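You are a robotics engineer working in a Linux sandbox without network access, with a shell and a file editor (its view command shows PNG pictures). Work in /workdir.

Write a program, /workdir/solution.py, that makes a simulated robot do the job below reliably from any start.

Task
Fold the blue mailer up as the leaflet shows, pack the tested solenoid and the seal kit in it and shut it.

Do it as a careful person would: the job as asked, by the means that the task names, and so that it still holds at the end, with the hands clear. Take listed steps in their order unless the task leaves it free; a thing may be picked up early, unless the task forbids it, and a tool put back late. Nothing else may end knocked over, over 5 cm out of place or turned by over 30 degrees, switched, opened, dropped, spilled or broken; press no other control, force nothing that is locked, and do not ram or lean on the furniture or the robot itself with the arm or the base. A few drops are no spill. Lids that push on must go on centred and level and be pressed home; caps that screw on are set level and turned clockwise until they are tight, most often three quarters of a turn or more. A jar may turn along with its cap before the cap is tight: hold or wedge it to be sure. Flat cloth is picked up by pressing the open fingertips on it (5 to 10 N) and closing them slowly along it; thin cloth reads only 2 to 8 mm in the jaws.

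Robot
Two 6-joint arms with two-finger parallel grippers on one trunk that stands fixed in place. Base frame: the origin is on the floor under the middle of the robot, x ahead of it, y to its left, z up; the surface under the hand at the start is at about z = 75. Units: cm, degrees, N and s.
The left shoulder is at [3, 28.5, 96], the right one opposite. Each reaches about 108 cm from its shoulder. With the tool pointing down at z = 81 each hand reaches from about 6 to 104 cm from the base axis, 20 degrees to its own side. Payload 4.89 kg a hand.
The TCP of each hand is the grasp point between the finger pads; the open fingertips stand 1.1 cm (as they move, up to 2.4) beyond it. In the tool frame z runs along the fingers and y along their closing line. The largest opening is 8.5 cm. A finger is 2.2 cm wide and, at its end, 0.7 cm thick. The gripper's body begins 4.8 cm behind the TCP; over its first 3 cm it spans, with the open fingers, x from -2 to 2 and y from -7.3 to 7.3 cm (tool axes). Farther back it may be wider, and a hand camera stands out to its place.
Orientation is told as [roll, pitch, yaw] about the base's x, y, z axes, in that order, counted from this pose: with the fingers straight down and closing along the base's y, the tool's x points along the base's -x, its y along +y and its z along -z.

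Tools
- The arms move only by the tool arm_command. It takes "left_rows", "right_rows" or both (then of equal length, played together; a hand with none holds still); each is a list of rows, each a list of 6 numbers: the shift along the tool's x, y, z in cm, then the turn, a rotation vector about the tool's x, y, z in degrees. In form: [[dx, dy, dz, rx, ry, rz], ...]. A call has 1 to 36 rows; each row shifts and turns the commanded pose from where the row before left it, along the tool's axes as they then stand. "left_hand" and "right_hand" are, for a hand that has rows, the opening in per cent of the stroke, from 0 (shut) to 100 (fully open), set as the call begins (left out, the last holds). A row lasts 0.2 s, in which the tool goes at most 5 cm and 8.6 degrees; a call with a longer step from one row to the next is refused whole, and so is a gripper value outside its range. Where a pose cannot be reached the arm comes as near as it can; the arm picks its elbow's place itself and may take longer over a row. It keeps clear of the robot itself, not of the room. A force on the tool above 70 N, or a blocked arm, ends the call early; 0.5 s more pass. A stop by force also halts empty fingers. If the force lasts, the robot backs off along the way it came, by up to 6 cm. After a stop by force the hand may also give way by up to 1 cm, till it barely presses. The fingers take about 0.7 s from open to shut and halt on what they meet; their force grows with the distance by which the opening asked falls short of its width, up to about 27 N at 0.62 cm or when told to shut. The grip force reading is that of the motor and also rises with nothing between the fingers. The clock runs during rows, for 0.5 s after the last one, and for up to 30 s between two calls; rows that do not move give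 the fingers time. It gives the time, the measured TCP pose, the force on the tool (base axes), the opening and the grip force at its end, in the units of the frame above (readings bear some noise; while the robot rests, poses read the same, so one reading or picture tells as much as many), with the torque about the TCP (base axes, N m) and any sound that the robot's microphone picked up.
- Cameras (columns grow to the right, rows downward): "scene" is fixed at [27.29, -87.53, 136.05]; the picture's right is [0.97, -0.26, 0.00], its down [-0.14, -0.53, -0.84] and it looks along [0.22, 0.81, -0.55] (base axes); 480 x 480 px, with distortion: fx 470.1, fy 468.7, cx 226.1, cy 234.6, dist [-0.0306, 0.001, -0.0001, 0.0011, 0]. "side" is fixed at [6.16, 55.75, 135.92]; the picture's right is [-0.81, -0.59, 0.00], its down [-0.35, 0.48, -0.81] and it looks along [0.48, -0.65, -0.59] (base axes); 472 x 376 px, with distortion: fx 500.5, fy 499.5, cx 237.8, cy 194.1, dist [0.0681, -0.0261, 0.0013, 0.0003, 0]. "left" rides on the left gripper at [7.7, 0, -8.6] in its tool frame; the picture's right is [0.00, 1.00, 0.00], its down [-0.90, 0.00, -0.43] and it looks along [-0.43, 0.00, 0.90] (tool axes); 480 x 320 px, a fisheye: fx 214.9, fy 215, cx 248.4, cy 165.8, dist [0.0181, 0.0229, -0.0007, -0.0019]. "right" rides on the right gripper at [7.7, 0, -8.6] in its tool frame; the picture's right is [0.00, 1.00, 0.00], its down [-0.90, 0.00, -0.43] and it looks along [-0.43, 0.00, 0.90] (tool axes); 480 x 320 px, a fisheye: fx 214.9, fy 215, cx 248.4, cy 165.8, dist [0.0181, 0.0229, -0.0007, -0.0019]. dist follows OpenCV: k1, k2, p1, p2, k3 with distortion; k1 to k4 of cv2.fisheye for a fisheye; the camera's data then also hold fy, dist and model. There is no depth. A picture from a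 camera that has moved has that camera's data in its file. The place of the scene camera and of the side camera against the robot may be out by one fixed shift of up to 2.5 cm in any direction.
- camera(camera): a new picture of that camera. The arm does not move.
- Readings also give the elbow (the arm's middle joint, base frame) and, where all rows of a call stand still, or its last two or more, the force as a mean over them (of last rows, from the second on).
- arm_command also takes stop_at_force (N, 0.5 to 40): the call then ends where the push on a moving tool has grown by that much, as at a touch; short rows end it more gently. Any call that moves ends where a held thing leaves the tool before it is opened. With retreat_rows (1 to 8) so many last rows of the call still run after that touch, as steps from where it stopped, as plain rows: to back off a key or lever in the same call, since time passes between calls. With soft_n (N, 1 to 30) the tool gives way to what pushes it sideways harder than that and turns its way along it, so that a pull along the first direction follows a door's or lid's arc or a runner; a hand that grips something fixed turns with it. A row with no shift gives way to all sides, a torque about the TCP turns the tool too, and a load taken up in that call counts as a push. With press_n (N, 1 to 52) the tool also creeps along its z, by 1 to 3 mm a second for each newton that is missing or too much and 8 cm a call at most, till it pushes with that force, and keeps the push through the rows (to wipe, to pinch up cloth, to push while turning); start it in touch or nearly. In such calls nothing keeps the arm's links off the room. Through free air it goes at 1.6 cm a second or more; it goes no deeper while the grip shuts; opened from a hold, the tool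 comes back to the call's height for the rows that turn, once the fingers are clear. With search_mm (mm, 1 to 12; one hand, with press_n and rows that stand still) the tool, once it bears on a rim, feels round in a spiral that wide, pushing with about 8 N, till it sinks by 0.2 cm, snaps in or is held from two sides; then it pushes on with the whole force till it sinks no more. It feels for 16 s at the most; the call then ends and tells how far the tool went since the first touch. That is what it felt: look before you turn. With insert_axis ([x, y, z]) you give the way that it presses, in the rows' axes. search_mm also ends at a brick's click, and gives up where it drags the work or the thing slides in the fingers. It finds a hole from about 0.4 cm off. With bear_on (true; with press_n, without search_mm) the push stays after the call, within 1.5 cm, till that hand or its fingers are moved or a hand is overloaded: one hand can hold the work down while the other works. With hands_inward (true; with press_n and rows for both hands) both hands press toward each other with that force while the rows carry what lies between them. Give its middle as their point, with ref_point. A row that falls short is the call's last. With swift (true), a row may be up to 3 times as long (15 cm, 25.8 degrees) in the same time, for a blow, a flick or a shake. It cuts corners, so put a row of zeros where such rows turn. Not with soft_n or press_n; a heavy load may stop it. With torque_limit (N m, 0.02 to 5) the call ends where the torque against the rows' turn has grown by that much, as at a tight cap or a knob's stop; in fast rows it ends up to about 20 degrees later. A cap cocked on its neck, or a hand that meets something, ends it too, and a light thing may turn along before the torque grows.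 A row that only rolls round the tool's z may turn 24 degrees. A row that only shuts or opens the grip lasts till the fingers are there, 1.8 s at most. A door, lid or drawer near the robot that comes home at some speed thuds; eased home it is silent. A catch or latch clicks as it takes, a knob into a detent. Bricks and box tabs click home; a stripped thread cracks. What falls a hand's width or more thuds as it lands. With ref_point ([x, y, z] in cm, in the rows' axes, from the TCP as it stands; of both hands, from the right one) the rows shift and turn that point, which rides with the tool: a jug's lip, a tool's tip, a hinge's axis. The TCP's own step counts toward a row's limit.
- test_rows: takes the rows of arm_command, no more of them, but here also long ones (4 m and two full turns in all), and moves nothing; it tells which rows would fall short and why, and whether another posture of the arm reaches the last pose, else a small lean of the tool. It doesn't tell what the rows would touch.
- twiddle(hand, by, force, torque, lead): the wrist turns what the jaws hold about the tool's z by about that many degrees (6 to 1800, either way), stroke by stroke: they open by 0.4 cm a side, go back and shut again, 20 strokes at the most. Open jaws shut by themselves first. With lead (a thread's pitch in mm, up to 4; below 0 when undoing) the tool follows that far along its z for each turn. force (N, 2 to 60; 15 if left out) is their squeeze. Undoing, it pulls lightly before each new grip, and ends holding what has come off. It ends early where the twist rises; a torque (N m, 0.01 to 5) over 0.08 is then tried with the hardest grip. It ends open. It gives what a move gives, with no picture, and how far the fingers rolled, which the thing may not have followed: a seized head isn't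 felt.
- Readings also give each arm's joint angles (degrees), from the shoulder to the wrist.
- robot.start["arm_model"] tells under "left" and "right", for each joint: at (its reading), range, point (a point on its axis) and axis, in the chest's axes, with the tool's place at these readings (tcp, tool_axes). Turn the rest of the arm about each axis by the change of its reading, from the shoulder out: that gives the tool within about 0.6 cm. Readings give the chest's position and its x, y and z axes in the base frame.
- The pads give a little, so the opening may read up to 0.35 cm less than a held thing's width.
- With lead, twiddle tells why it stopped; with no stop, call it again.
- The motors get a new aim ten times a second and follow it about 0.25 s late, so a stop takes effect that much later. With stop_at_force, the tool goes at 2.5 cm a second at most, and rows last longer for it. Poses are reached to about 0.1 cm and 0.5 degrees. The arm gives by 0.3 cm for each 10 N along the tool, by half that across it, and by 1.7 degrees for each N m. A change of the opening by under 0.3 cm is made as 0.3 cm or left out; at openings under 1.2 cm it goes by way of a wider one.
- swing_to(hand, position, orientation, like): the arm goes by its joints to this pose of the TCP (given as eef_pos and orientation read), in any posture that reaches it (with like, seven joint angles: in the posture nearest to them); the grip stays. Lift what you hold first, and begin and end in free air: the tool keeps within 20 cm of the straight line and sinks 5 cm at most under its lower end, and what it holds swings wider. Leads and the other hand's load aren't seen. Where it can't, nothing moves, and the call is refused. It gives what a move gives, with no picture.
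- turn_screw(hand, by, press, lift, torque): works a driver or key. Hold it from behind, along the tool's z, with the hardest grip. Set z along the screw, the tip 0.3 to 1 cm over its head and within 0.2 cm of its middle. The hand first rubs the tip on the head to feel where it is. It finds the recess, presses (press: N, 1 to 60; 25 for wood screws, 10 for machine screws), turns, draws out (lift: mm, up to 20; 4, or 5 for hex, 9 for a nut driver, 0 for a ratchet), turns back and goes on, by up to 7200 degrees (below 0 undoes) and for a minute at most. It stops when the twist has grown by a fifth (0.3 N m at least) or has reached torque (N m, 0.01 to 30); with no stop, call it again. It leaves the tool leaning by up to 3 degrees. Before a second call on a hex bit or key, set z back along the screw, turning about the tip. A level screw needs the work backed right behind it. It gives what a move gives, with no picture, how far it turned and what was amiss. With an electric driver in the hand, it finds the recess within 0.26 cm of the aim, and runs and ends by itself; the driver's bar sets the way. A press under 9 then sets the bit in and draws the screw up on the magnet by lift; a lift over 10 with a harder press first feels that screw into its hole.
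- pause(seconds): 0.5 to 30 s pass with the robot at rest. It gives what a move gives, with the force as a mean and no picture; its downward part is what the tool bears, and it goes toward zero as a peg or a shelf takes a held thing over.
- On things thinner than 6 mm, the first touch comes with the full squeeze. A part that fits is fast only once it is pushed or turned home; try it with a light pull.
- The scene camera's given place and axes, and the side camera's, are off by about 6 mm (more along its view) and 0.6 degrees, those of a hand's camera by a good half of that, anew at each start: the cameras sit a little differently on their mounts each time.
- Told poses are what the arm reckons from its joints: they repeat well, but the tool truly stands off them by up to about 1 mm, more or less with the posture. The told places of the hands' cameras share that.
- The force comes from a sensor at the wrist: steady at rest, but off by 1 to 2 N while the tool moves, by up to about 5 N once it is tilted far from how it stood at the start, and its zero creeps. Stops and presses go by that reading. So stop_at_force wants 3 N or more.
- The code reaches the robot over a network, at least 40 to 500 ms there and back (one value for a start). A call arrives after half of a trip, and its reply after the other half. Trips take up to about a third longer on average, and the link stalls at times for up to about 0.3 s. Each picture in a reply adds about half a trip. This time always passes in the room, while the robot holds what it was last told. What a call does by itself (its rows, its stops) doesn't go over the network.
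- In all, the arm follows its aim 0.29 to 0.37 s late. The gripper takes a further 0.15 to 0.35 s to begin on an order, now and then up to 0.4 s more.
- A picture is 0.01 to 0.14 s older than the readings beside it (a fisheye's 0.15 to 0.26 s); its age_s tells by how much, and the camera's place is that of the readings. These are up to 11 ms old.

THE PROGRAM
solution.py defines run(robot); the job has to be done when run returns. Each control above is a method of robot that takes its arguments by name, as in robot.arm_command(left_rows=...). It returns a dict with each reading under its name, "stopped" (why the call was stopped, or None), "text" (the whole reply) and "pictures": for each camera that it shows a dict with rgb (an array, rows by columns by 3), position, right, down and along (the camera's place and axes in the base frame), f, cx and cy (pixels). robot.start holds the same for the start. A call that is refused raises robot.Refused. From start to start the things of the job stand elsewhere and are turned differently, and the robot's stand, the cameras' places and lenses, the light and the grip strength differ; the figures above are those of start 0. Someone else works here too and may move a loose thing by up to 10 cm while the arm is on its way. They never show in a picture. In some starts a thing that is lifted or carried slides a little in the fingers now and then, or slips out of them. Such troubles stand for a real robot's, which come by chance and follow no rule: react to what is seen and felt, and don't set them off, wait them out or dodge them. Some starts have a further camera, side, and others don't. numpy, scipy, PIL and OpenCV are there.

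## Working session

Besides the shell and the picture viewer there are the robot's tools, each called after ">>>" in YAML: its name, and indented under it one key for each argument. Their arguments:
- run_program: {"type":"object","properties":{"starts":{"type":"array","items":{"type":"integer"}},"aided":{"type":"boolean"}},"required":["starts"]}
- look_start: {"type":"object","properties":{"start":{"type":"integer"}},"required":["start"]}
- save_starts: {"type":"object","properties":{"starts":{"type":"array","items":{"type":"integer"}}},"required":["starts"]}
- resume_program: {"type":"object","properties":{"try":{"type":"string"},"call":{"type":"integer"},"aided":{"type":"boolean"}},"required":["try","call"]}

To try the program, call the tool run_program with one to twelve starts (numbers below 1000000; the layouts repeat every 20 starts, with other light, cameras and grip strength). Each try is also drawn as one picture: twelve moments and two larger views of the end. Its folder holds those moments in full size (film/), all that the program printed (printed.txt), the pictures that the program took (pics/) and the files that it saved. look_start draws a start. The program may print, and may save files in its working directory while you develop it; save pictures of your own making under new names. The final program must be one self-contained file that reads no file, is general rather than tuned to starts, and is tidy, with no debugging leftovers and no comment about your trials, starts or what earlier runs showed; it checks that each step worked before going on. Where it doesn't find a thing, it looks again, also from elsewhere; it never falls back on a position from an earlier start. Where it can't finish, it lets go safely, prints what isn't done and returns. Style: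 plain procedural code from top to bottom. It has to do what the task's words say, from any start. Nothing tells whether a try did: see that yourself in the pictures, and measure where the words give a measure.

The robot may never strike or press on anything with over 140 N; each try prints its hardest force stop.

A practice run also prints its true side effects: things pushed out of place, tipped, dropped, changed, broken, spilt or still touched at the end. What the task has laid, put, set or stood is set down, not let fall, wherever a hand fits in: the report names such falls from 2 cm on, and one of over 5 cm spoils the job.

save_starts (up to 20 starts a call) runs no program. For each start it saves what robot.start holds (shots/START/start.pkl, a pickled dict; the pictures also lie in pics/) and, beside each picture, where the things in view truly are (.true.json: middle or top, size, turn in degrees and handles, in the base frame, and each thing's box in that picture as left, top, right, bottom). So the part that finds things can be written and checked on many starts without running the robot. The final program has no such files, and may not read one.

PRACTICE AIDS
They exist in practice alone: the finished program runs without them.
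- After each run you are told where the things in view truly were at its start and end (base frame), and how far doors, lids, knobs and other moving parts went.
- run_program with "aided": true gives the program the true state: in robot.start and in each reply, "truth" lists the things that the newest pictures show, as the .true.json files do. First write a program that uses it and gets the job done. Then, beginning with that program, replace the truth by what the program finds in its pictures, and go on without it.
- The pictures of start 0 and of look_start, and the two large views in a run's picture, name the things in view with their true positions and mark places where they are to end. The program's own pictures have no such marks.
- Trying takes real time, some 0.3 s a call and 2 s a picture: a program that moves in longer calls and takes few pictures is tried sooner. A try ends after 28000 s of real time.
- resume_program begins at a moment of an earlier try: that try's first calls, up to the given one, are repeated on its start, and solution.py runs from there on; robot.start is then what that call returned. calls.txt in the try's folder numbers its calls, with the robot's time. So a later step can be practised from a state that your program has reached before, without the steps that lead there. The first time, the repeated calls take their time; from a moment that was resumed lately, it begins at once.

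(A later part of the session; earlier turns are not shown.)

>>> run_program:
  starts: [108,109,110,111,112,113,114,115,118]
  aided: true

```text
start 108: the program ran to its end; ended at 1242 s after 434 calls; force stops 1, the hardest at 70 N; side effects: none; picture: runs/063_start108/film.png
truly, at the start (base frame, cm): blue mailer middle [43.7, -3.7, 75.1], turned -97.0 degrees; tested solenoid middle [63.5, 21.4, 76.2], turned 4.0 degrees; blue mailer inside top [44.1, -3.7, 75.3], turned -97.0 degrees; seal kit middle [53.6, -26.7, 75.9], turned -128.0 degrees; blue mailer right lid wing middle [60.1, -16.2, 75.1], turned to 0.0 degrees (shut 90.0, open 0.0); blue mailer right back ear middle [51.1, -16.1, 75.1], turned to 0.0 degrees (shut 90.0, open 0.0); red spool middle [48.5, -45.1, 77.6], turned -90.0 degrees; blue mailer right inner wall middle [41.5, -23.3, 75.1], turned to 0.0 degrees (shut 90.0, open 0.0); blue mailer right wall top middle [41.9, -19.8, 75.1], turned to 0.0 degrees (shut 90.0, open 0.0); blue mailer lid middle [61.3, -5.7, 75.1], turned to -0.0 degrees (shut 90.0, open 0.0); gold spool middle [48.5, -49.7, 77.5], turned -90.0 degrees; blue mailer right outer wall middle [42.3, -16.2, 75.1], turned to -0.0 degrees (shut 90.0, open 0.0); blue mailer tuck flap middle [69.6, -6.6, 75.1], turned to -0.0 degrees (shut 90.0, open 0.0); blue mailer back wall middle [52.6, -4.7, 75.1], turned to -0.0 degrees (shut 90.0, open 0.0); blue spring middle [41.0, -45.1, 76.7], turned -90.0 degrees; blue mailer left inner wall middle [46.0, 15.9, 75.1], turned to 0.0 degrees (shut 90.0, open 0.0)
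truly, at the end (base frame, cm): blue mailer middle [50.9, -2.8, 75.1], turned -92.0 degrees; tested solenoid middle [51.4, 0.6, 76.5], turned 88.0 degrees; blue mailer inside top [51.3, -2.8, 75.3], turned -92.0 degrees; seal kit middle [51.0, -5.0, 76.2], turned 179.0 degrees; blue mailer left wall top middle [51.2, 6.2, 81.6], turned to 94.1 degrees (shut 90.0, open 0.0); blue mailer right wall top middle [50.6, -11.8, 81.6], turned to 92.6 degrees (shut 90.0, open 0.0); blue mailer left lid wing middle [51.3, 5.3, 79.0], turned to 93.0 degrees (shut 90.0, open 0.0); blue mailer right lid wing middle [50.8, -10.9, 79.0], turned to 92.4 degrees (shut 90.0, open 0.0); blue mailer left back ear middle [54.3, 6.1, 78.2], turned to 89.5 degrees (shut 90.0, open 0.0); blue mailer right back ear middle [53.7, -11.9, 78.2], turned to 89.5 degrees (shut 90.0, open 0.0); blue mailer left outer wall middle [51.2, 6.6, 78.4], turned to 89.6 degrees (shut 90.0, open 0.0); blue mailer right outer wall middle [50.6, -12.1, 78.4], turned to 89.6 degrees (shut 90.0, open 0.0); blue mailer left inner wall middle [51.2, 5.9, 78.4], turned to 85.2 degrees (shut 90.0, open 0.0); blue mailer right inner wall middle [50.6, -11.4, 78.4], turned to 86.7 degrees (shut 90.0, open 0.0); blue mailer left front ear middle [48.0, 6.3, 78.3], turned to 89.7 degrees (shut 90.0, open 0.0); blue mailer right front ear middle [47.5, -11.7, 78.3], turned to 89.5 degrees (shut 90.0, open 0.0)
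truly, parts that move: blue mailer right lid wing turns from 90 (shut) to 0 (open) degrees: 0 at the start, -17.5 to 171.6 on the way, 92.4 at the end; blue mailer right back ear turns from 90 (shut) to 0 (open) degrees: 0 at the start, -69 to 168.6 on the way, 89.5 at the end; blue mailer right inner wall turns from 90 (shut) to 0 (open) degrees: 0 at the start, 0 to 108.1 on the way, 86.7 at the end; blue mailer right wall top turns from 90 (shut) to 0 (open) degrees: 0 at the start, -0.7 to 98.2 on the way, 92.6 at the end; blue mailer lid turns from 90 (shut) to 0 (open) degrees: -0 at the start, -1.7 to 91.4 on the way, 91.4 at the end; blue mailer right outer wall turns from 90 (shut) to 0 (open) degrees: -0 at the start, -0 to 90.4 on the way, 89.6 at the end; blue mailer tuck flap turns from 90 (shut) to 0 (open) degrees: -0 at the start, -15.5 to 116.5 on the way, 88.2 at the end; blue mailer back wall turns from 90 (shut) to 0 (open) degrees: -0 at the start, -0 to 161.2 on the way, 91 at the end
Setback on the way to fold the front wall up: stopped in row 3 (right hand): the force on the tool passed its limit at 70 N (the readings are from after the stop); the commanded pose is now the measured one
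The mailer is folded, packed and shut.

start 109: the program ran to its end; ended at 1135 s after 437 calls; force stops 2, the hardest at 70 N; side effects: none; picture: runs/063_start109/film.png
truly, at the start (base frame, cm): blue mailer middle [52.1, 13.4, 75.1], turned -81.0 degrees; tested solenoid middle [64.6, 39.6, 76.2], turned -103.0 degrees; blue mailer inside top [52.5, 13.5, 75.3], turned -81.0 degrees; seal kit middle [57.9, -23.3, 75.9], turned 131.0 degrees; blue mailer right inner wall middle [55.0, -6.1, 75.1], turned to 0.0 degrees (shut 90.0, open 0.0); blue mailer right wall top middle [54.5, -2.6, 75.1], turned to 0.0 degrees (shut 90.0, open 0.0); blue mailer right outer wall middle [54.0, 1.0, 75.1], turned to -0.0 degrees (shut 90.0, open 0.0); blue mailer right front ear middle [45.2, 0.7, 75.1], turned to -0.0 degrees (shut 90.0, open 0.0); blue mailer right back ear middle [62.5, 3.4, 75.1], turned to 0.0 degrees (shut 90.0, open 0.0); blue mailer left inner wall middle [49.1, 32.9, 75.1], turned to 0.0 degrees (shut 90.0, open 0.0); blue mailer left back ear middle [59.0, 26.1, 75.1], turned to 0.0 degrees (shut 90.0, open 0.0); blue mailer right lid wing middle [71.1, 5.6, 75.1], turned to 0.0 degrees (shut 90.0, open 0.0); blue mailer left wall top middle [49.7, 29.4, 75.1], turned to 0.0 degrees (shut 90.0, open 0.0); red spool middle [53.5, -35.1, 77.6], turned -90.0 degrees; blue mailer left lid wing middle [68.0, 26.6, 75.1], turned to 0.0 degrees (shut 90.0, open 0.0); blue mailer left outer wall middle [50.2, 25.9, 75.1], turned to -0.0 degrees (shut 90.0, open 0.0)
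truly, at the end (base frame, cm): blue mailer middle [51.1, 7.9, 75.1], turned -90.0 degrees; tested solenoid middle [51.1, 11.4, 76.5], turned -90.0 degrees; blue mailer inside top [51.5, 7.9, 75.3], turned -90.0 degrees; seal kit middle [51.5, 5.9, 76.2], turned 180.0 degrees; blue mailer left wall top middle [51.2, 16.9, 81.6], turned to 93.1 degrees (shut 90.0, open 0.0); blue mailer right wall top middle [51.1, -1.2, 81.6], turned to 92.6 degrees (shut 90.0, open 0.0); blue mailer left lid wing middle [51.3, 16.0, 79.0], turned to 90.4 degrees (shut 90.0, open 0.0); blue mailer right lid wing middle [51.2, -0.3, 79.0], turned to 91.3 degrees (shut 90.0, open 0.0); blue mailer left back ear middle [54.3, 16.8, 78.2], turned to 89.5 degrees (shut 90.0, open 0.0); blue mailer left outer wall middle [51.2, 17.2, 78.4], turned to 89.6 degrees (shut 90.0, open 0.0); blue mailer right outer wall middle [51.1, -1.5, 78.4], turned to 89.6 degrees (shut 90.0, open 0.0); blue mailer left inner wall middle [51.2, 16.5, 78.4], turned to 86.3 degrees (shut 90.0, open 0.0); blue mailer right inner wall middle [51.1, -0.8, 78.4], turned to 86.8 degrees (shut 90.0, open 0.0); blue mailer left front ear middle [48.0, 16.9, 78.3], turned to 89.5 degrees (shut 90.0, open 0.0); blue mailer right front ear middle [47.9, -1.1, 78.3], turned to 89.5 degrees (shut 90.0, open 0.0); blue mailer lid middle [51.2, 7.9, 81.4], turned to 91.4 degrees (shut 90.0, open 0.0)
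truly, parts that move: blue mailer right inner wall turns from 90 (shut) to 0 (open) degrees: 0 at the start, 0 to 107 on the way, 86.8 at the end; blue mailer right wall top turns from 90 (shut) to 0 (open) degrees: 0 at the start, -0.7 to 97.9 on the way, 92.6 at the end; blue mailer right outer wall turns from 90 (shut) to 0 (open) degrees: -0 at the start, -0.3 to 90.4 on the way, 89.6 at the end; blue mailer right front ear turns from 90 (shut) to 0 (open) degrees: -0 at the start, -75.4 to 171.7 on the way, 89.5 at the end; blue mailer right back ear turns from 90 (shut) to 0 (open) degrees: 0 at the start, -77 to 168.6 on the way, 89.5 at the end; blue mailer left inner wall turns from 90 (shut) to 0 (open) degrees: 0 at the start, 0 to 108.7 on the way, 86.3 at the end; blue mailer left back ear turns from 90 (shut) to 0 (open) degrees: 0 at the start, -77 to 169.4 on the way, 89.5 at the end; blue mailer right lid wing turns from 90 (shut) to 0 (open) degrees: 0 at the start, -17.4 to 170.9 on the way, 91.3 at the end
Setback on the way to fold the front wall up: stopped in row 3 (right hand): the force on the tool passed its limit at 70 N (the readings are from after the stop); the commanded pose is now the measured one
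Setback on the way to fold the front wall up: stopped in row 4 (right hand): the force on the tool passed its limit at 70 N (the readings are from after the stop); the commanded pose is now the measured one
The mailer is folded, packed and shut.

start 110: the program ran to its end; ended at 1084 s after 436 calls; force stops 1, the hardest at 70 N; side effects: none; picture: runs/063_start110/film.png
truly, at the start (base frame, cm): blue mailer middle [64.1, 8.3, 75.1], turned -157.0 degrees; tested solenoid middle [62.1, 34.4, 76.2], turned 96.0 degrees; blue mailer inside top [64.3, 8.0, 75.3], turned -157.0 degrees; seal kit middle [63.5, -27.5, 75.9], turned 26.0 degrees; blue mailer front wall middle [60.7, 16.5, 75.1], turned to 0.0 degrees (shut 90.0, open 0.0); blue mailer right front ear middle [50.2, 12.0, 75.1], turned to -0.0 degrees (shut 90.0, open 0.0); blue mailer right lid wing middle [61.1, -12.0, 75.1], turned to 0.0 degrees (shut 90.0, open 0.0); blue mailer left front ear middle [71.4, 20.8, 75.1], turned to -0.0 degrees (shut 90.0, open 0.0); blue mailer right back ear middle [56.9, -4.2, 75.1], turned to 0.0 degrees (shut 90.0, open 0.0); blue mailer lid middle [70.9, -8.0, 75.1], turned to -0.0 degrees (shut 90.0, open 0.0); blue mailer tuck flap middle [74.1, -15.7, 75.1], turned to -0.0 degrees (shut 90.0, open 0.0); blue mailer back wall middle [67.6, 0.1, 75.1], turned to -0.0 degrees (shut 90.0, open 0.0); blue mailer right outer wall middle [52.5, 3.5, 75.1], turned to -0.0 degrees (shut 90.0, open 0.0); blue mailer right wall top middle [49.2, 2.1, 75.1], turned to -0.0 degrees (shut 90.0, open 0.0); blue mailer right inner wall middle [45.9, 0.8, 75.1], turned to -0.0 degrees (shut 90.0, open 0.0); blue mailer left outer wall middle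 [75.8, 13.2, 75.1], turned to -0.0 degrees (shut 90.0, open 0.0)
truly, at the end (base frame, cm): blue mailer middle [53.4, 2.0, 75.1], turned -90.0 degrees; tested solenoid middle [53.6, 5.5, 76.5], turned 90.0 degrees; blue mailer left wall top middle [53.5, 11.1, 81.6], turned to 92.9 degrees (shut 90.0, open 0.0); blue mailer right wall top middle [53.4, -7.0, 81.6], turned to 92.7 degrees (shut 90.0, open 0.0); blue mailer left lid wing middle [53.6, 10.2, 79.0], turned to 91.7 degrees (shut 90.0, open 0.0); blue mailer right lid wing middle [53.5, -6.0, 79.0], turned to 93.8 degrees (shut 90.0, open 0.0); blue mailer left back ear middle [56.6, 11.0, 78.2], turned to 89.5 degrees (shut 90.0, open 0.0); blue mailer left outer wall middle [53.5, 11.4, 78.4], turned to 89.6 degrees (shut 90.0, open 0.0); blue mailer right outer wall middle [53.4, -7.3, 78.4], turned to 89.6 degrees (shut 90.0, open 0.0); blue mailer left inner wall middle [53.5, 10.7, 78.4], turned to 86.4 degrees (shut 90.0, open 0.0); blue mailer right inner wall middle [53.4, -6.6, 78.4], turned to 86.7 degrees (shut 90.0, open 0.0); blue mailer left front ear middle [50.3, 11.1, 78.3], turned to 89.5 degrees (shut 90.0, open 0.0); blue mailer right front ear middle [50.2, -7.0, 78.3], turned to 89.5 degrees (shut 90.0, open 0.0); blue mailer lid middle [53.5, 2.0, 81.4], turned to 91.2 degrees (shut 90.0, open 0.0); blue mailer back wall middle [59.0, 2.0, 78.4], turned to 91.2 degrees (shut 90.0, open 0.0); blue mailer tuck flap middle [48.0, 2.1, 78.3], turned to 88.4 degrees (shut 90.0, open 0.0)
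truly, parts that move: blue mailer front wall turns from 90 (shut) to 0 (open) degrees: 0 at the start, 0 to 160.3 on the way, 89.2 at the end; blue mailer right front ear turns from 90 (shut) to 0 (open) degrees: -0 at the start, -75.4 to 172 on the way, 89.5 at the end; blue mailer right lid wing turns from 90 (shut) to 0 (open) degrees: 0 at the start, -17.8 to 171.5 on the way, 93.8 at the end; blue mailer left front ear turns from 90 (shut) to 0 (open) degrees: -0 at the start, -67.5 to 169.8 on the way, 89.5 at the end; blue mailer right back ear turns from 90 (shut) to 0 (open) degrees: 0 at the start, -76.2 to 169.3 on the way, 89.5 at the end; blue mailer lid turns from 90 (shut) to 0 (open) degrees: -0 at the start, -1.4 to 91.3 on the way, 91.2 at the end; blue mailer tuck flap turns from 90 (shut) to 0 (open) degrees: -0 at the start, -15.8 to 119.1 on the way, 88.4 at the end; blue mailer back wall turns from 90 (shut) to 0 (open) degrees: -0 at the start, -0 to 162.8 on the way, 91.2 at the end
Setback on the way to fold the front wall up: stopped in row 3 (right hand): the force on the tool passed its limit at 70 N (the readings are from after the stop); the commanded pose is now the measured one
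The mailer is folded, packed and shut.

start 111: the program ran to its end; ended at 1014 s after 413 calls; force stops 0; side effects: none; picture: runs/063_start111/film.png
truly, at the start (base frame, cm): blue mailer middle [41.7, 7.2, 75.1], turned -72.0 degrees; tested solenoid middle [42.5, 29.4, 76.2], turned -61.0 degrees; blue mailer inside top [42.1, 7.3, 75.3], turned -72.0 degrees; seal kit middle [40.3, -23.7, 75.9], turned 39.0 degrees; blue mailer left lid wing middle [55.3, 22.7, 75.1], turned to 0.0 degrees (shut 90.0, open 0.0); blue mailer left back ear middle [46.5, 20.8, 75.1], turned to 0.0 degrees (shut 90.0, open 0.0); blue mailer lid middle [58.5, 12.6, 75.1], turned to -0.0 degrees (shut 90.0, open 0.0); blue mailer tuck flap middle [66.5, 15.2, 75.1], turned to -0.0 degrees (shut 90.0, open 0.0); blue mailer left wall top middle [36.7, 22.6, 75.1], turned to 0.0 degrees (shut 90.0, open 0.0); blue mailer back wall middle [50.2, 9.9, 75.1], turned to -0.0 degrees (shut 90.0, open 0.0); blue mailer left inner wall middle [35.7, 26.0, 75.1], turned to 0.0 degrees (shut 90.0, open 0.0); blue mailer left outer wall middle [37.8, 19.2, 75.1], turned to -0.0 degrees (shut 90.0, open 0.0); blue mailer right inner wall middle [47.8, -11.6, 75.1], turned to 0.0 degrees (shut 90.0, open 0.0); blue mailer right wall top middle [46.7, -8.2, 75.1], turned to 0.0 degrees (shut 90.0, open 0.0); red spool middle [43.5, -40.1, 77.6], turned -90.0 degrees; blue mailer right back ear middle [53.6, -1.1, 75.1], turned to 0.0 degrees (shut 90.0, open 0.0)
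truly, at the end (base frame, cm): blue mailer middle [50.2, 2.6, 75.1], turned -90.0 degrees; tested solenoid middle [50.1, 6.2, 76.5], turned -90.0 degrees; blue mailer inside top [50.6, 2.6, 75.3], turned -90.0 degrees; seal kit middle [50.7, 0.6, 76.2], turned 0.0 degrees; blue mailer right wall top middle [50.1, -6.4, 81.6], turned to 93.6 degrees (shut 90.0, open 0.0); blue mailer left wall top middle [50.2, 11.6, 81.6], turned to 92.8 degrees (shut 90.0, open 0.0); blue mailer right lid wing middle [50.3, -5.6, 79.0], turned to 89.6 degrees (shut 90.0, open 0.0); blue mailer left lid wing middle [50.4, 10.8, 79.0], turned to 91.3 degrees (shut 90.0, open 0.0); blue mailer right back ear middle [53.2, -6.4, 78.2], turned to 89.5 degrees (shut 90.0, open 0.0); blue mailer left back ear middle [53.3, 11.6, 78.2], turned to 89.5 degrees (shut 90.0, open 0.0); blue mailer right outer wall middle [50.1, -6.7, 78.4], turned to 89.6 degrees (shut 90.0, open 0.0); blue mailer left outer wall middle [50.2, 12.0, 78.4], turned to 89.6 degrees (shut 90.0, open 0.0); blue mailer right inner wall middle [50.2, -6.0, 78.4], turned to 85.7 degrees (shut 90.0, open 0.0); blue mailer left inner wall middle [50.2, 11.3, 78.4], turned to 86.5 degrees (shut 90.0, open 0.0); blue mailer right front ear middle [47.0, -6.4, 78.3], turned to 89.5 degrees (shut 90.0, open 0.0); blue mailer left front ear middle [47.1, 11.6, 78.3], turned to 89.5 degrees (shut 90.0, open 0.0)
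truly, parts that move: blue mailer left lid wing turns from 90 (shut) to 0 (open) degrees: 0 at the start, -17.2 to 172 on the way, 91.3 at the end; blue mailer left back ear turns from 90 (shut) to 0 (open) degrees: 0 at the start, -77.5 to 166.6 on the way, 89.5 at the end; blue mailer lid turns from 90 (shut) to 0 (open) degrees: -0 at the start, -1.4 to 91.4 on the way, 91.4 at the end; blue mailer tuck flap turns from 90 (shut) to 0 (open) degrees: -0 at the start, -15.7 to 120.6 on the way, 88.2 at the end; blue mailer left wall top turns from 90 (shut) to 0 (open) degrees: 0 at the start, 0 to 99.5 on the way, 92.8 at the end; blue mailer back wall turns from 90 (shut) to 0 (open) degrees: -0 at the start, -0 to 163.1 on the way, 91 at the end; blue mailer left inner wall turns from 90 (shut) to 0 (open) degrees: 0 at the start, 0 to 109.3 on the way, 86.5 at the end; blue mailer left outer wall turns from 90 (shut) to 0 (open) degrees: -0 at the start, -0 to 90.4 on the way, 89.6 at the end
The mailer is folded, packed and shut.

start 112: the program ran to its end; ended at 1029 s after 434 calls; force stops 0; side effects: none; picture: runs/063_start112/film.png
truly, at the start (base frame, cm): blue mailer middle [53.0, 2.7, 75.1], turned -81.0 degrees; tested solenoid middle [42.3, 24.8, 76.2], turned -1.0 degrees; blue mailer inside top [53.4, 2.8, 75.3], turned -81.0 degrees; seal kit middle [47.6, -20.3, 75.9], turned 96.0 degrees; blue mailer right wall top middle [55.6, -13.3, 75.1], turned to 0.0 degrees (shut 90.0, open 0.0); blue mailer right inner wall middle [56.1, -16.8, 75.1], turned to 0.0 degrees (shut 90.0, open 0.0); blue mailer right outer wall middle [55.0, -9.7, 75.1], turned to -0.0 degrees (shut 90.0, open 0.0); blue mailer right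 front ear middle [46.2, -10.0, 75.1], turned to -0.0 degrees (shut 90.0, open 0.0); blue mailer right back ear middle [63.5, -7.3, 75.1], turned to 0.0 degrees (shut 90.0, open 0.0); blue mailer left lid wing middle [68.8, 16.0, 75.1], turned to 0.0 degrees (shut 90.0, open 0.0); blue mailer front wall middle [44.2, 1.3, 75.1], turned to 0.0 degrees (shut 90.0, open 0.0); blue mailer left back ear middle [59.8, 15.5, 75.1], turned to 0.0 degrees (shut 90.0, open 0.0); blue mailer right lid wing middle [72.1, -5.0, 75.1], turned to 0.0 degrees (shut 90.0, open 0.0); blue mailer back wall middle [61.8, 4.1, 75.1], turned to -0.0 degrees (shut 90.0, open 0.0); blue mailer left inner wall middle [49.9, 22.2, 75.1], turned to 0.0 degrees (shut 90.0, open 0.0); blue mailer left wall top middle [50.4, 18.7, 75.1], turned to 0.0 degrees (shut 90.0, open 0.0)
truly, at the end (base frame, cm): blue mailer middle [50.5, -2.7, 75.1], turned -90.0 degrees; tested solenoid middle [50.7, 0.8, 76.5], turned 90.0 degrees; blue mailer inside top [50.9, -2.7, 75.3], turned -90.0 degrees; seal kit middle [50.7, -4.8, 76.2], turned 0.0 degrees; blue mailer right wall top middle [50.5, -11.7, 81.6], turned to 92.6 degrees (shut 90.0, open 0.0); blue mailer left wall top middle [50.5, 6.3, 81.6], turned to 92.8 degrees (shut 90.0, open 0.0); blue mailer right lid wing middle [50.6, -10.9, 79.0], turned to 90.7 degrees (shut 90.0, open 0.0); blue mailer left lid wing middle [50.7, 5.5, 79.0], turned to 89.4 degrees (shut 90.0, open 0.0); blue mailer right back ear middle [53.6, -11.7, 78.2], turned to 89.5 degrees (shut 90.0, open 0.0); blue mailer left back ear middle [53.6, 6.3, 78.2], turned to 89.5 degrees (shut 90.0, open 0.0); blue mailer right outer wall middle [50.5, -12.1, 78.4], turned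 to 89.6 degrees (shut 90.0, open 0.0); blue mailer left outer wall middle [50.5, 6.6, 78.4], turned to 89.6 degrees (shut 90.0, open 0.0); blue mailer right inner wall middle [50.5, -11.4, 78.4], turned to 86.7 degrees (shut 90.0, open 0.0); blue mailer left inner wall middle [50.5, 5.9, 78.4], turned to 86.6 degrees (shut 90.0, open 0.0); blue mailer right front ear middle [47.3, -11.7, 78.3], turned to 89.5 degrees (shut 90.0, open 0.0); blue mailer left front ear middle [47.4, 6.3, 78.3], turned to 89.5 degrees (shut 90.0, open 0.0)
truly, parts that move: blue mailer right wall top turns from 90 (shut) to 0 (open) degrees: 0 at the start, -0.7 to 98.5 on the way, 92.6 at the end; blue mailer right inner wall turns from 90 (shut) to 0 (open) degrees: 0 at the start, 0 to 109.5 on the way, 86.7 at the end; blue mailer right outer wall turns from 90 (shut) to 0 (open) degrees: -0 at the start, -0.1 to 90.4 on the way, 89.6 at the end; blue mailer right front ear turns from 90 (shut) to 0 (open) degrees: -0 at the start, -74.7 to 170.7 on the way, 89.5 at the end; blue mailer right back ear turns from 90 (shut) to 0 (open) degrees: 0 at the start, -75.7 to 169.5 on the way, 89.5 at the end; blue mailer left lid wing turns from 90 (shut) to 0 (open) degrees: 0 at the start, -17.6 to 169.5 on the way, 89.4 at the end; blue mailer front wall turns from 90 (shut) to 0 (open) degrees: 0 at the start, 0 to 160.1 on the way, 89.3 at the end; blue mailer left back ear turns from 90 (shut) to 0 (open) degrees: 0 at the start, -75.7 to 167.6 on the way, 89.5 at the end
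Setback on the way to line up the blank: the seal kit is not between the fingers
The mailer is folded, packed and shut.

start 113: the program ran to its end; ended at 1086 s after 397 calls; force stops 0; side effects: none; picture: runs/063_start113/film.png
truly, at the start (base frame, cm): blue mailer middle [59.3, 7.0, 75.1], turned -75.0 degrees; tested solenoid middle [75.2, 30.2, 76.2], turned 21.0 degrees; blue mailer inside top [59.7, 7.1, 75.3], turned -75.0 degrees; seal kit middle [64.9, -25.6, 75.9], turned 33.0 degrees; blue mailer left inner wall middle [54.1, 26.0, 75.1], turned to 0.0 degrees (shut 90.0, open 0.0); blue mailer left wall top middle [55.0, 22.6, 75.1], turned to 0.0 degrees (shut 90.0, open 0.0); blue mailer left outer wall middle [56.0, 19.1, 75.1], turned to -0.0 degrees (shut 90.0, open 0.0); blue mailer left back ear middle [64.7, 20.4, 75.1], turned to 0.0 degrees (shut 90.0, open 0.0); red spool middle [63.5, -35.1, 77.6], turned -90.0 degrees; blue spring middle [56.0, -35.1, 76.7], turned -90.0 degrees; blue mailer right inner wall middle [64.6, -12.0, 75.1], turned to 0.0 degrees (shut 90.0, open 0.0); blue mailer right wall top middle [63.6, -8.6, 75.1], turned to 0.0 degrees (shut 90.0, open 0.0); blue mailer left lid wing middle [73.5, 21.9, 75.1], turned to 0.0 degrees (shut 90.0, open 0.0); blue mailer right front ear middle [53.9, -6.5, 75.1], turned to -0.0 degrees (shut 90.0, open 0.0); gold spool middle [63.5, -39.7, 77.5], turned -90.0 degrees; blue mailer left front ear middle [47.8, 15.7, 75.1], turned to -0.0 degrees (shut 90.0, open 0.0)
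truly, at the end (base frame, cm): blue mailer middle [53.6, 6.9, 75.1], turned -90.0 degrees; tested solenoid middle [53.8, 10.4, 76.5], turned 90.0 degrees; blue mailer inside top [54.0, 6.9, 75.3], turned -90.0 degrees; seal kit middle [54.0, 4.9, 76.2], turned -1.0 degrees; blue mailer left wall top middle [53.7, 15.9, 81.6], turned to 94.1 degrees (shut 90.0, open 0.0); blue mailer right wall top middle [53.5, -2.1, 81.6], turned to 92.7 degrees (shut 90.0, open 0.0); blue mailer left lid wing middle [53.8, 15.0, 79.0], turned to 91.5 degrees (shut 90.0, open 0.0); blue mailer right lid wing middle [53.7, -1.3, 79.0], turned to 91.2 degrees (shut 90.0, open 0.0); blue mailer left back ear middle [56.7, 15.9, 78.2], turned to 89.5 degrees (shut 90.0, open 0.0); blue mailer right back ear middle [56.6, -2.1, 78.2], turned to 89.5 degrees (shut 90.0, open 0.0); blue mailer left outer wall middle [53.7, 16.2, 78.4], turned to 89.6 degrees (shut 90.0, open 0.0); blue mailer right outer wall middle [53.5, -2.5, 78.4], turned to 89.6 degrees (shut 90.0, open 0.0); blue mailer left inner wall middle [53.7, 15.5, 78.4], turned to 85.3 degrees (shut 90.0, open 0.0); blue mailer right inner wall middle [53.6, -1.7, 78.4], turned to 86.7 degrees (shut 90.0, open 0.0); blue mailer left front ear middle [50.5, 15.9, 78.3], turned to 89.6 degrees (shut 90.0, open 0.0); blue mailer right front ear middle [50.4, -2.1, 78.3], turned to 89.5 degrees (shut 90.0, open 0.0)
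truly, parts that move: blue mailer left inner wall turns from 90 (shut) to 0 (open) degrees: 0 at the start, 0 to 107.8 on the way, 85.3 at the end; blue mailer left wall top turns from 90 (shut) to 0 (open) degrees: 0 at the start, 0 to 99.4 on the way, 94.1 at the end; blue mailer left outer wall turns from 90 (shut) to 0 (open) degrees: -0 at the start, -0 to 90.4 on the way, 89.6 at the end; blue mailer left back ear turns from 90 (shut) to 0 (open) degrees: 0 at the start, -77.4 to 168.5 on the way, 89.5 at the end; blue mailer right inner wall turns from 90 (shut) to 0 (open) degrees: 0 at the start, 0 to 107.1 on the way, 86.7 at the end; blue mailer right wall top turns from 90 (shut) to 0 (open) degrees: 0 at the start, -0.6 to 98.4 on the way, 92.7 at the end; blue mailer left lid wing turns from 90 (shut) to 0 (open) degrees: 0 at the start, -17.4 to 170.7 on the way, 91.5 at the end; blue mailer right front ear turns from 90 (shut) to 0 (open) degrees: -0 at the start, -74.3 to 171.2 on the way, 89.5 at the end
The mailer is folded, packed and shut.

start 114: the program ran to its end; ended at 1019 s after 412 calls; force stops 0; side effects: none; picture: runs/063_start114/film.png
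truly, at the start (base frame, cm): blue mailer middle [53.2, -4.6, 75.1], turned -94.0 degrees; tested solenoid middle [44.4, 29.2, 76.2], turned -102.0 degrees; blue mailer inside top [53.6, -4.6, 75.3], turned -94.0 degrees; seal kit middle [63.7, -27.4, 75.9], turned 180.0 degrees; blue mailer left inner wall middle [54.5, 15.1, 75.1], turned to 0.0 degrees (shut 90.0, open 0.0); blue mailer right inner wall middle [52.0, -24.3, 75.1], turned to 0.0 degrees (shut 90.0, open 0.0); blue mailer left wall top middle [54.3, 11.5, 75.1], turned to 0.0 degrees (shut 90.0, open 0.0); blue mailer right wall top middle [52.2, -20.8, 75.1], turned to 0.0 degrees (shut 90.0, open 0.0); blue mailer right outer wall middle [52.5, -17.2, 75.1], turned to -0.0 degrees (shut 90.0, open 0.0); blue mailer left outer wall middle [54.0, 8.0, 75.1], turned to -0.0 degrees (shut 90.0, open 0.0); blue mailer right front ear middle [43.8, -15.5, 75.1], turned to -0.0 degrees (shut 90.0, open 0.0); blue mailer left back ear middle [62.7, 6.3, 75.1], turned to 0.0 degrees (shut 90.0, open 0.0); red spool middle [53.5, -45.1, 77.6], turned -90.0 degrees; blue mailer left front ear middle [45.2, 7.4, 75.1], turned to -0.0 degrees (shut 90.0, open 0.0); blue mailer right back ear middle [61.3, -16.6, 75.1], turned to 0.0 degrees (shut 90.0, open 0.0); blue spring middle [46.0, -45.1, 76.7], turned -90.0 degrees
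truly, at the end (base frame, cm): blue mailer middle [50.5, -2.8, 75.1], turned -91.0 degrees; tested solenoid middle [50.6, 0.5, 76.5], turned -91.0 degrees; blue mailer inside top [50.9, -2.8, 75.3], turned -91.0 degrees; seal kit middle [50.7, -5.0, 76.2], turned 179.0 degrees; blue mailer left wall top middle [50.7, 6.2, 81.6], turned to 92.9 degrees (shut 90.0, open 0.0); blue mailer right wall top middle [50.4, -11.8, 81.6], turned to 92.7 degrees (shut 90.0, open 0.0); blue mailer left lid wing middle [50.8, 5.3, 79.0], turned to 91.9 degrees (shut 90.0, open 0.0); blue mailer right lid wing middle [50.6, -10.9, 79.0], turned to 91.8 degrees (shut 90.0, open 0.0); blue mailer left back ear middle [53.7, 6.2, 78.2], turned to 89.5 degrees (shut 90.0, open 0.0); blue mailer left outer wall middle [50.7, 6.5, 78.4], turned to 89.6 degrees (shut 90.0, open 0.0); blue mailer right back ear middle [53.5, -11.9, 78.2], turned to 89.5 degrees (shut 90.0, open 0.0); blue mailer right outer wall middle [50.4, -12.2, 78.4], turned to 89.6 degrees (shut 90.0, open 0.0); blue mailer left inner wall middle [50.7, 5.8, 78.4], turned to 86.5 degrees (shut 90.0, open 0.0); blue mailer right inner wall middle [50.4, -11.4, 78.4], turned to 86.6 degrees (shut 90.0, open 0.0); blue mailer left front ear middle [47.5, 6.2, 78.3], turned to 89.5 degrees (shut 90.0, open 0.0); blue mailer right front ear middle [47.2, -11.8, 78.3], turned to 89.5 degrees (shut 90.0, open 0.0)
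truly, parts that move: blue mailer left inner wall turns from 90 (shut) to 0 (open) degrees: 0 at the start, 0 to 109.6 on the way, 86.5 at the end; blue mailer right inner wall turns from 90 (shut) to 0 (open) degrees: 0 at the start, 0 to 109.9 on the way, 86.6 at the end; blue mailer left wall top turns from 90 (shut) to 0 (open) degrees: 0 at the start, 0 to 99.5 on the way, 92.9 at the end; blue mailer right wall top turns from 90 (shut) to 0 (open) degrees: 0 at the start, -0.7 to 98.8 on the way, 92.7 at the end; blue mailer right outer wall turns from 90 (shut) to 0 (open) degrees: -0 at the start, -1.8 to 90.4 on the way, 89.6 at the end; blue mailer left outer wall turns from 90 (shut) to 0 (open) degrees: -0 at the start, -0.1 to 90.4 on the way, 89.6 at the end; blue mailer right front ear turns from 90 (shut) to 0 (open) degrees: -0 at the start, -75.7 to 169.4 on the way, 89.5 at the end; blue mailer left back ear turns from 90 (shut) to 0 (open) degrees: 0 at the start, -76.1 to 169 on the way, 89.5 at the end
The mailer is folded, packed and shut.

start 115: the program ran to its end; ended at 194 s after 90 calls; force stops 0; side effects: none; picture: runs/063_start115/film.png
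truly, at the start (base frame, cm): blue mailer middle [63.0, -4.9, 75.1], turned -113.0 degrees; tested solenoid middle [54.5, 20.6, 76.2], turned 121.0 degrees; blue mailer inside top [63.4, -5.1, 75.3], turned -113.0 degrees; seal kit middle [73.2, -34.0, 75.9], turned 95.0 degrees; blue mailer left inner wall middle [70.8, 13.2, 75.1], turned to 0.0 degrees (shut 90.0, open 0.0); blue mailer left front ear middle [59.5, 9.1, 75.1], turned to -0.0 degrees (shut 90.0, open 0.0); blue mailer left wall top middle [69.4, 9.9, 75.1], turned to 0.0 degrees (shut 90.0, open 0.0); blue mailer left outer wall middle [68.0, 6.6, 75.1], turned to -0.0 degrees (shut 90.0, open 0.0); blue mailer right inner wall middle [55.3, -23.1, 75.1], turned to 0.0 degrees (shut 90.0, open 0.0); blue mailer right wall top middle [56.7, -19.8, 75.1], turned to 0.0 degrees (shut 90.0, open 0.0); blue mailer right back ear middle [66.6, -19.0, 75.1], turned to 0.0 degrees (shut 90.0, open 0.0); blue mailer right outer wall middle [58.1, -16.5, 75.1], turned to -0.0 degrees (shut 90.0, open 0.0); blue mailer left back ear middle [75.6, 2.2, 75.1], turned to 0.0 degrees (shut 90.0, open 0.0); blue mailer front wall middle [54.9, -1.5, 75.1], turned to 0.0 degrees (shut 90.0, open 0.0); blue mailer right lid wing middle [75.1, -21.6, 75.1], turned to 0.0 degrees (shut 90.0, open 0.0); blue mailer right front ear middle [50.5, -12.1, 75.1], turned to -0.0 degrees (shut 90.0, open 0.0)
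truly, at the end (base frame, cm): blue mailer middle [54.1, -7.0, 75.2], turned -90.0 degrees; tested solenoid middle [81.9, 19.8, 76.2], turned 90.0 degrees; blue mailer inside top [54.5, -7.0, 75.3], turned -90.0 degrees; seal kit middle [75.5, -36.4, 75.9], turned 0.0 degrees; blue mailer tuck flap middle [80.1, -7.1, 75.2], turned to -0.0 degrees (shut 90.0, open 0.0); blue mailer lid middle [71.7, -7.1, 75.2], turned to 0.1 degrees (shut 90.0, open 0.0); leaflet middle [103.5, -8.8, 88.3], turned -93.0 degrees; blue mailer left lid wing middle [71.8, 3.5, 75.2], turned to 0.1 degrees (shut 90.0, open 0.0); blue mailer right lid wing middle [71.7, -17.7, 75.2], turned to 0.1 degrees (shut 90.0, open 0.0); blue mailer back wall middle [63.0, -7.0, 75.1], turned to -0.0 degrees (shut 90.0, open 0.0); blue mailer left back ear middle [62.9, 4.5, 75.2], turned to 0.1 degrees (shut 90.0, open 0.0); blue mailer right back ear middle [62.8, -18.5, 75.2], turned to 0.4 degrees (shut 90.0, open 0.0); blue mailer right inner wall middle [54.0, -26.7, 75.2], turned to 0.0 degrees (shut 90.0, open 0.0); blue mailer right wall top middle [54.0, -23.2, 75.2], turned to 0.1 degrees (shut 90.0, open 0.0); blue mailer right outer wall middle [54.1, -19.6, 75.2], turned to 0.0 degrees (shut 90.0, open 0.0); blue mailer right front ear middle [45.3, -18.5, 75.2], turned to 0.0 degrees (shut 90.0, open 0.0)
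truly, parts that move: blue mailer left inner wall turns from 90 (shut) to 0 (open) degrees: 0 at the start, 0 to 0 on the way, 0 at the end; blue mailer left front ear turns from 90 (shut) to 0 (open) degrees: -0 at the start, -0 to 0.2 on the way, 0.2 at the end; blue mailer left wall top turns from 90 (shut) to 0 (open) degrees: 0 at the start, 0 to 0 on the way, 0 at the end; blue mailer left outer wall turns from 90 (shut) to 0 (open) degrees: -0 at the start, -0 to 0.1 on the way, 0 at the end; blue mailer right inner wall turns from 90 (shut) to 0 (open) degrees: 0 at the start, 0 to 0 on the way, 0 at the end; blue mailer right wall top turns from 90 (shut) to 0 (open) degrees: 0 at the start, 0 to 0.1 on the way, 0.1 at the end; blue mailer right back ear turns from 90 (shut) to 0 (open) degrees: 0 at the start, 0 to 0.4 on the way, 0.4 at the end; blue mailer right outer wall turns from 90 (shut) to 0 (open) degrees: -0 at the start, -0.1 to -0 on the way, 0 at the end
Setback on the way to fold the back wall up: the left hand could not get where it was sent
The left hand did not come clear: the left hand could not get where it was sent
The right hand did not come clear: the right hand could not get where it was sent
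Setback on the way to fold the back wall up: the left hand could not get where it was sent
The left hand did not come clear: the left hand could not get where it was sent
Setback on the way to fold the back wall up: the left hand could not get where it was sent
The left hand did not come clear: the left hand could not get where it was sent
Setback on the way to fold the back wall up: the left hand could not get where it was sent
The left hand did not come clear: the left hand could not get where it was sent
Setback on the way to fold the back wall up: the left hand could not get where it was sent
The left hand did not come clear: the left hand could not get where it was sent
Setback on the way to fold the back wall up: the left hand could not get where it was sent
The left hand did not come clear: the left hand could not get where it was sent
Not done: fold the back wall up; fold the front wall up; fold the ears in; roll the side walls; pack the solenoid; pack the seal kit; fold the lid's wings; shut the lid

start 118: the program ran to its end; ended at 1059 s after 399 calls; force stops 0; side effects: none; picture: runs/063_start118/film.png
truly, at the start (base frame, cm): blue mailer middle [65.7, 8.3, 75.1], turned -55.0 degrees; tested solenoid middle [68.0, 36.2, 76.2], turned -145.0 degrees; blue mailer inside top [66.0, 8.5, 75.3], turned -55.0 degrees; seal kit middle [59.3, -15.0, 75.9], turned 112.0 degrees; blue mailer right front ear middle [65.0, -6.2, 75.1], turned to -0.0 degrees (shut 90.0, open 0.0); blue mailer front wall middle [58.4, 3.2, 75.1], turned to 0.0 degrees (shut 90.0, open 0.0); blue mailer left inner wall middle [54.4, 24.5, 75.1], turned to 0.0 degrees (shut 90.0, open 0.0); blue mailer left wall top middle [56.5, 21.6, 75.1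], turned to 0.0 degrees (shut 90.0, open 0.0); blue mailer right outer wall middle [72.8, -2.1, 75.1], turned to -0.0 degrees (shut 90.0, open 0.0); blue mailer right wall top middle [74.9, -5.0, 75.1], turned to 0.0 degrees (shut 90.0, open 0.0); blue mailer left back ear middle [66.3, 22.7, 75.1], turned to 0.0 degrees (shut 90.0, open 0.0); blue mailer right inner wall middle [76.9, -7.9, 75.1], turned to 0.0 degrees (shut 90.0, open 0.0); blue mailer left outer wall middle [58.5, 18.6, 75.1], turned to -0.0 degrees (shut 90.0, open 0.0); blue spring middle [56.0, -35.1, 76.7], turned -90.0 degrees; red spool middle [63.5, -35.1, 77.6], turned -90.0 degrees; blue mailer left lid wing middle [74.1, 27.0, 75.1], turned to 0.0 degrees (shut 90.0, open 0.0)
truly, at the end (base frame, cm): blue mailer middle [53.4, 7.0, 75.1], turned -90.0 degrees; tested solenoid middle [53.6, 10.6, 76.5], turned -90.0 degrees; seal kit middle [53.6, 4.9, 76.2], turned 179.0 degrees; blue mailer left wall top middle [53.5, 16.0, 81.6], turned to 93.5 degrees (shut 90.0, open 0.0); blue mailer right wall top middle [53.3, -2.0, 81.6], turned to 92.6 degrees (shut 90.0, open 0.0); blue mailer left lid wing middle [53.6, 15.2, 79.0], turned to 90.4 degrees (shut 90.0, open 0.0); blue mailer right lid wing middle [53.5, -1.1, 79.0], turned to 91.2 degrees (shut 90.0, open 0.0); blue mailer left back ear middle [56.6, 16.0, 78.2], turned to 89.5 degrees (shut 90.0, open 0.0); blue mailer left outer wall middle [53.5, 16.4, 78.4], turned to 89.6 degrees (shut 90.0, open 0.0); blue mailer right outer wall middle [53.3, -2.3, 78.4], turned to 89.6 degrees (shut 90.0, open 0.0); blue mailer left inner wall middle [53.5, 15.7, 78.4], turned to 85.9 degrees (shut 90.0, open 0.0); blue mailer right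 inner wall middle [53.3, -1.6, 78.4], turned to 86.8 degrees (shut 90.0, open 0.0); blue mailer left front ear middle [50.3, 16.1, 78.3], turned to 89.5 degrees (shut 90.0, open 0.0); blue mailer right front ear middle [50.2, -2.0, 78.3], turned to 89.5 degrees (shut 90.0, open 0.0); blue mailer lid middle [53.5, 7.0, 81.4], turned to 91.3 degrees (shut 90.0, open 0.0); blue mailer back wall middle [59.0, 7.0, 78.4], turned to 91.1 degrees (shut 90.0, open 0.0)
truly, parts that move: blue mailer right front ear turns from 90 (shut) to 0 (open) degrees: -0 at the start, -73.8 to 169.4 on the way, 89.5 at the end; blue mailer front wall turns from 90 (shut) to 0 (open) degrees: 0 at the start, 0 to 159.9 on the way, 89.3 at the end; blue mailer left inner wall turns from 90 (shut) to 0 (open) degrees: 0 at the start, 0 to 109.6 on the way, 85.9 at the end; blue mailer left wall top turns from 90 (shut) to 0 (open) degrees: 0 at the start, 0 to 99.5 on the way, 93.5 at the end; blue mailer right outer wall turns from 90 (shut) to 0 (open) degrees: -0 at the start, -0.8 to 90.4 on the way, 89.6 at the end; blue mailer right wall top turns from 90 (shut) to 0 (open) degrees: 0 at the start, -0.7 to 98.2 on the way, 92.6 at the end; blue mailer left back ear turns from 90 (shut) to 0 (open) degrees: 0 at the start, -77.5 to 169.6 on the way, 89.5 at the end; blue mailer right inner wall turns from 90 (shut) to 0 (open) degrees: 0 at the start, 0 to 108.5 on the way, 86.8 at the end
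The mailer is folded, packed and shut.
```

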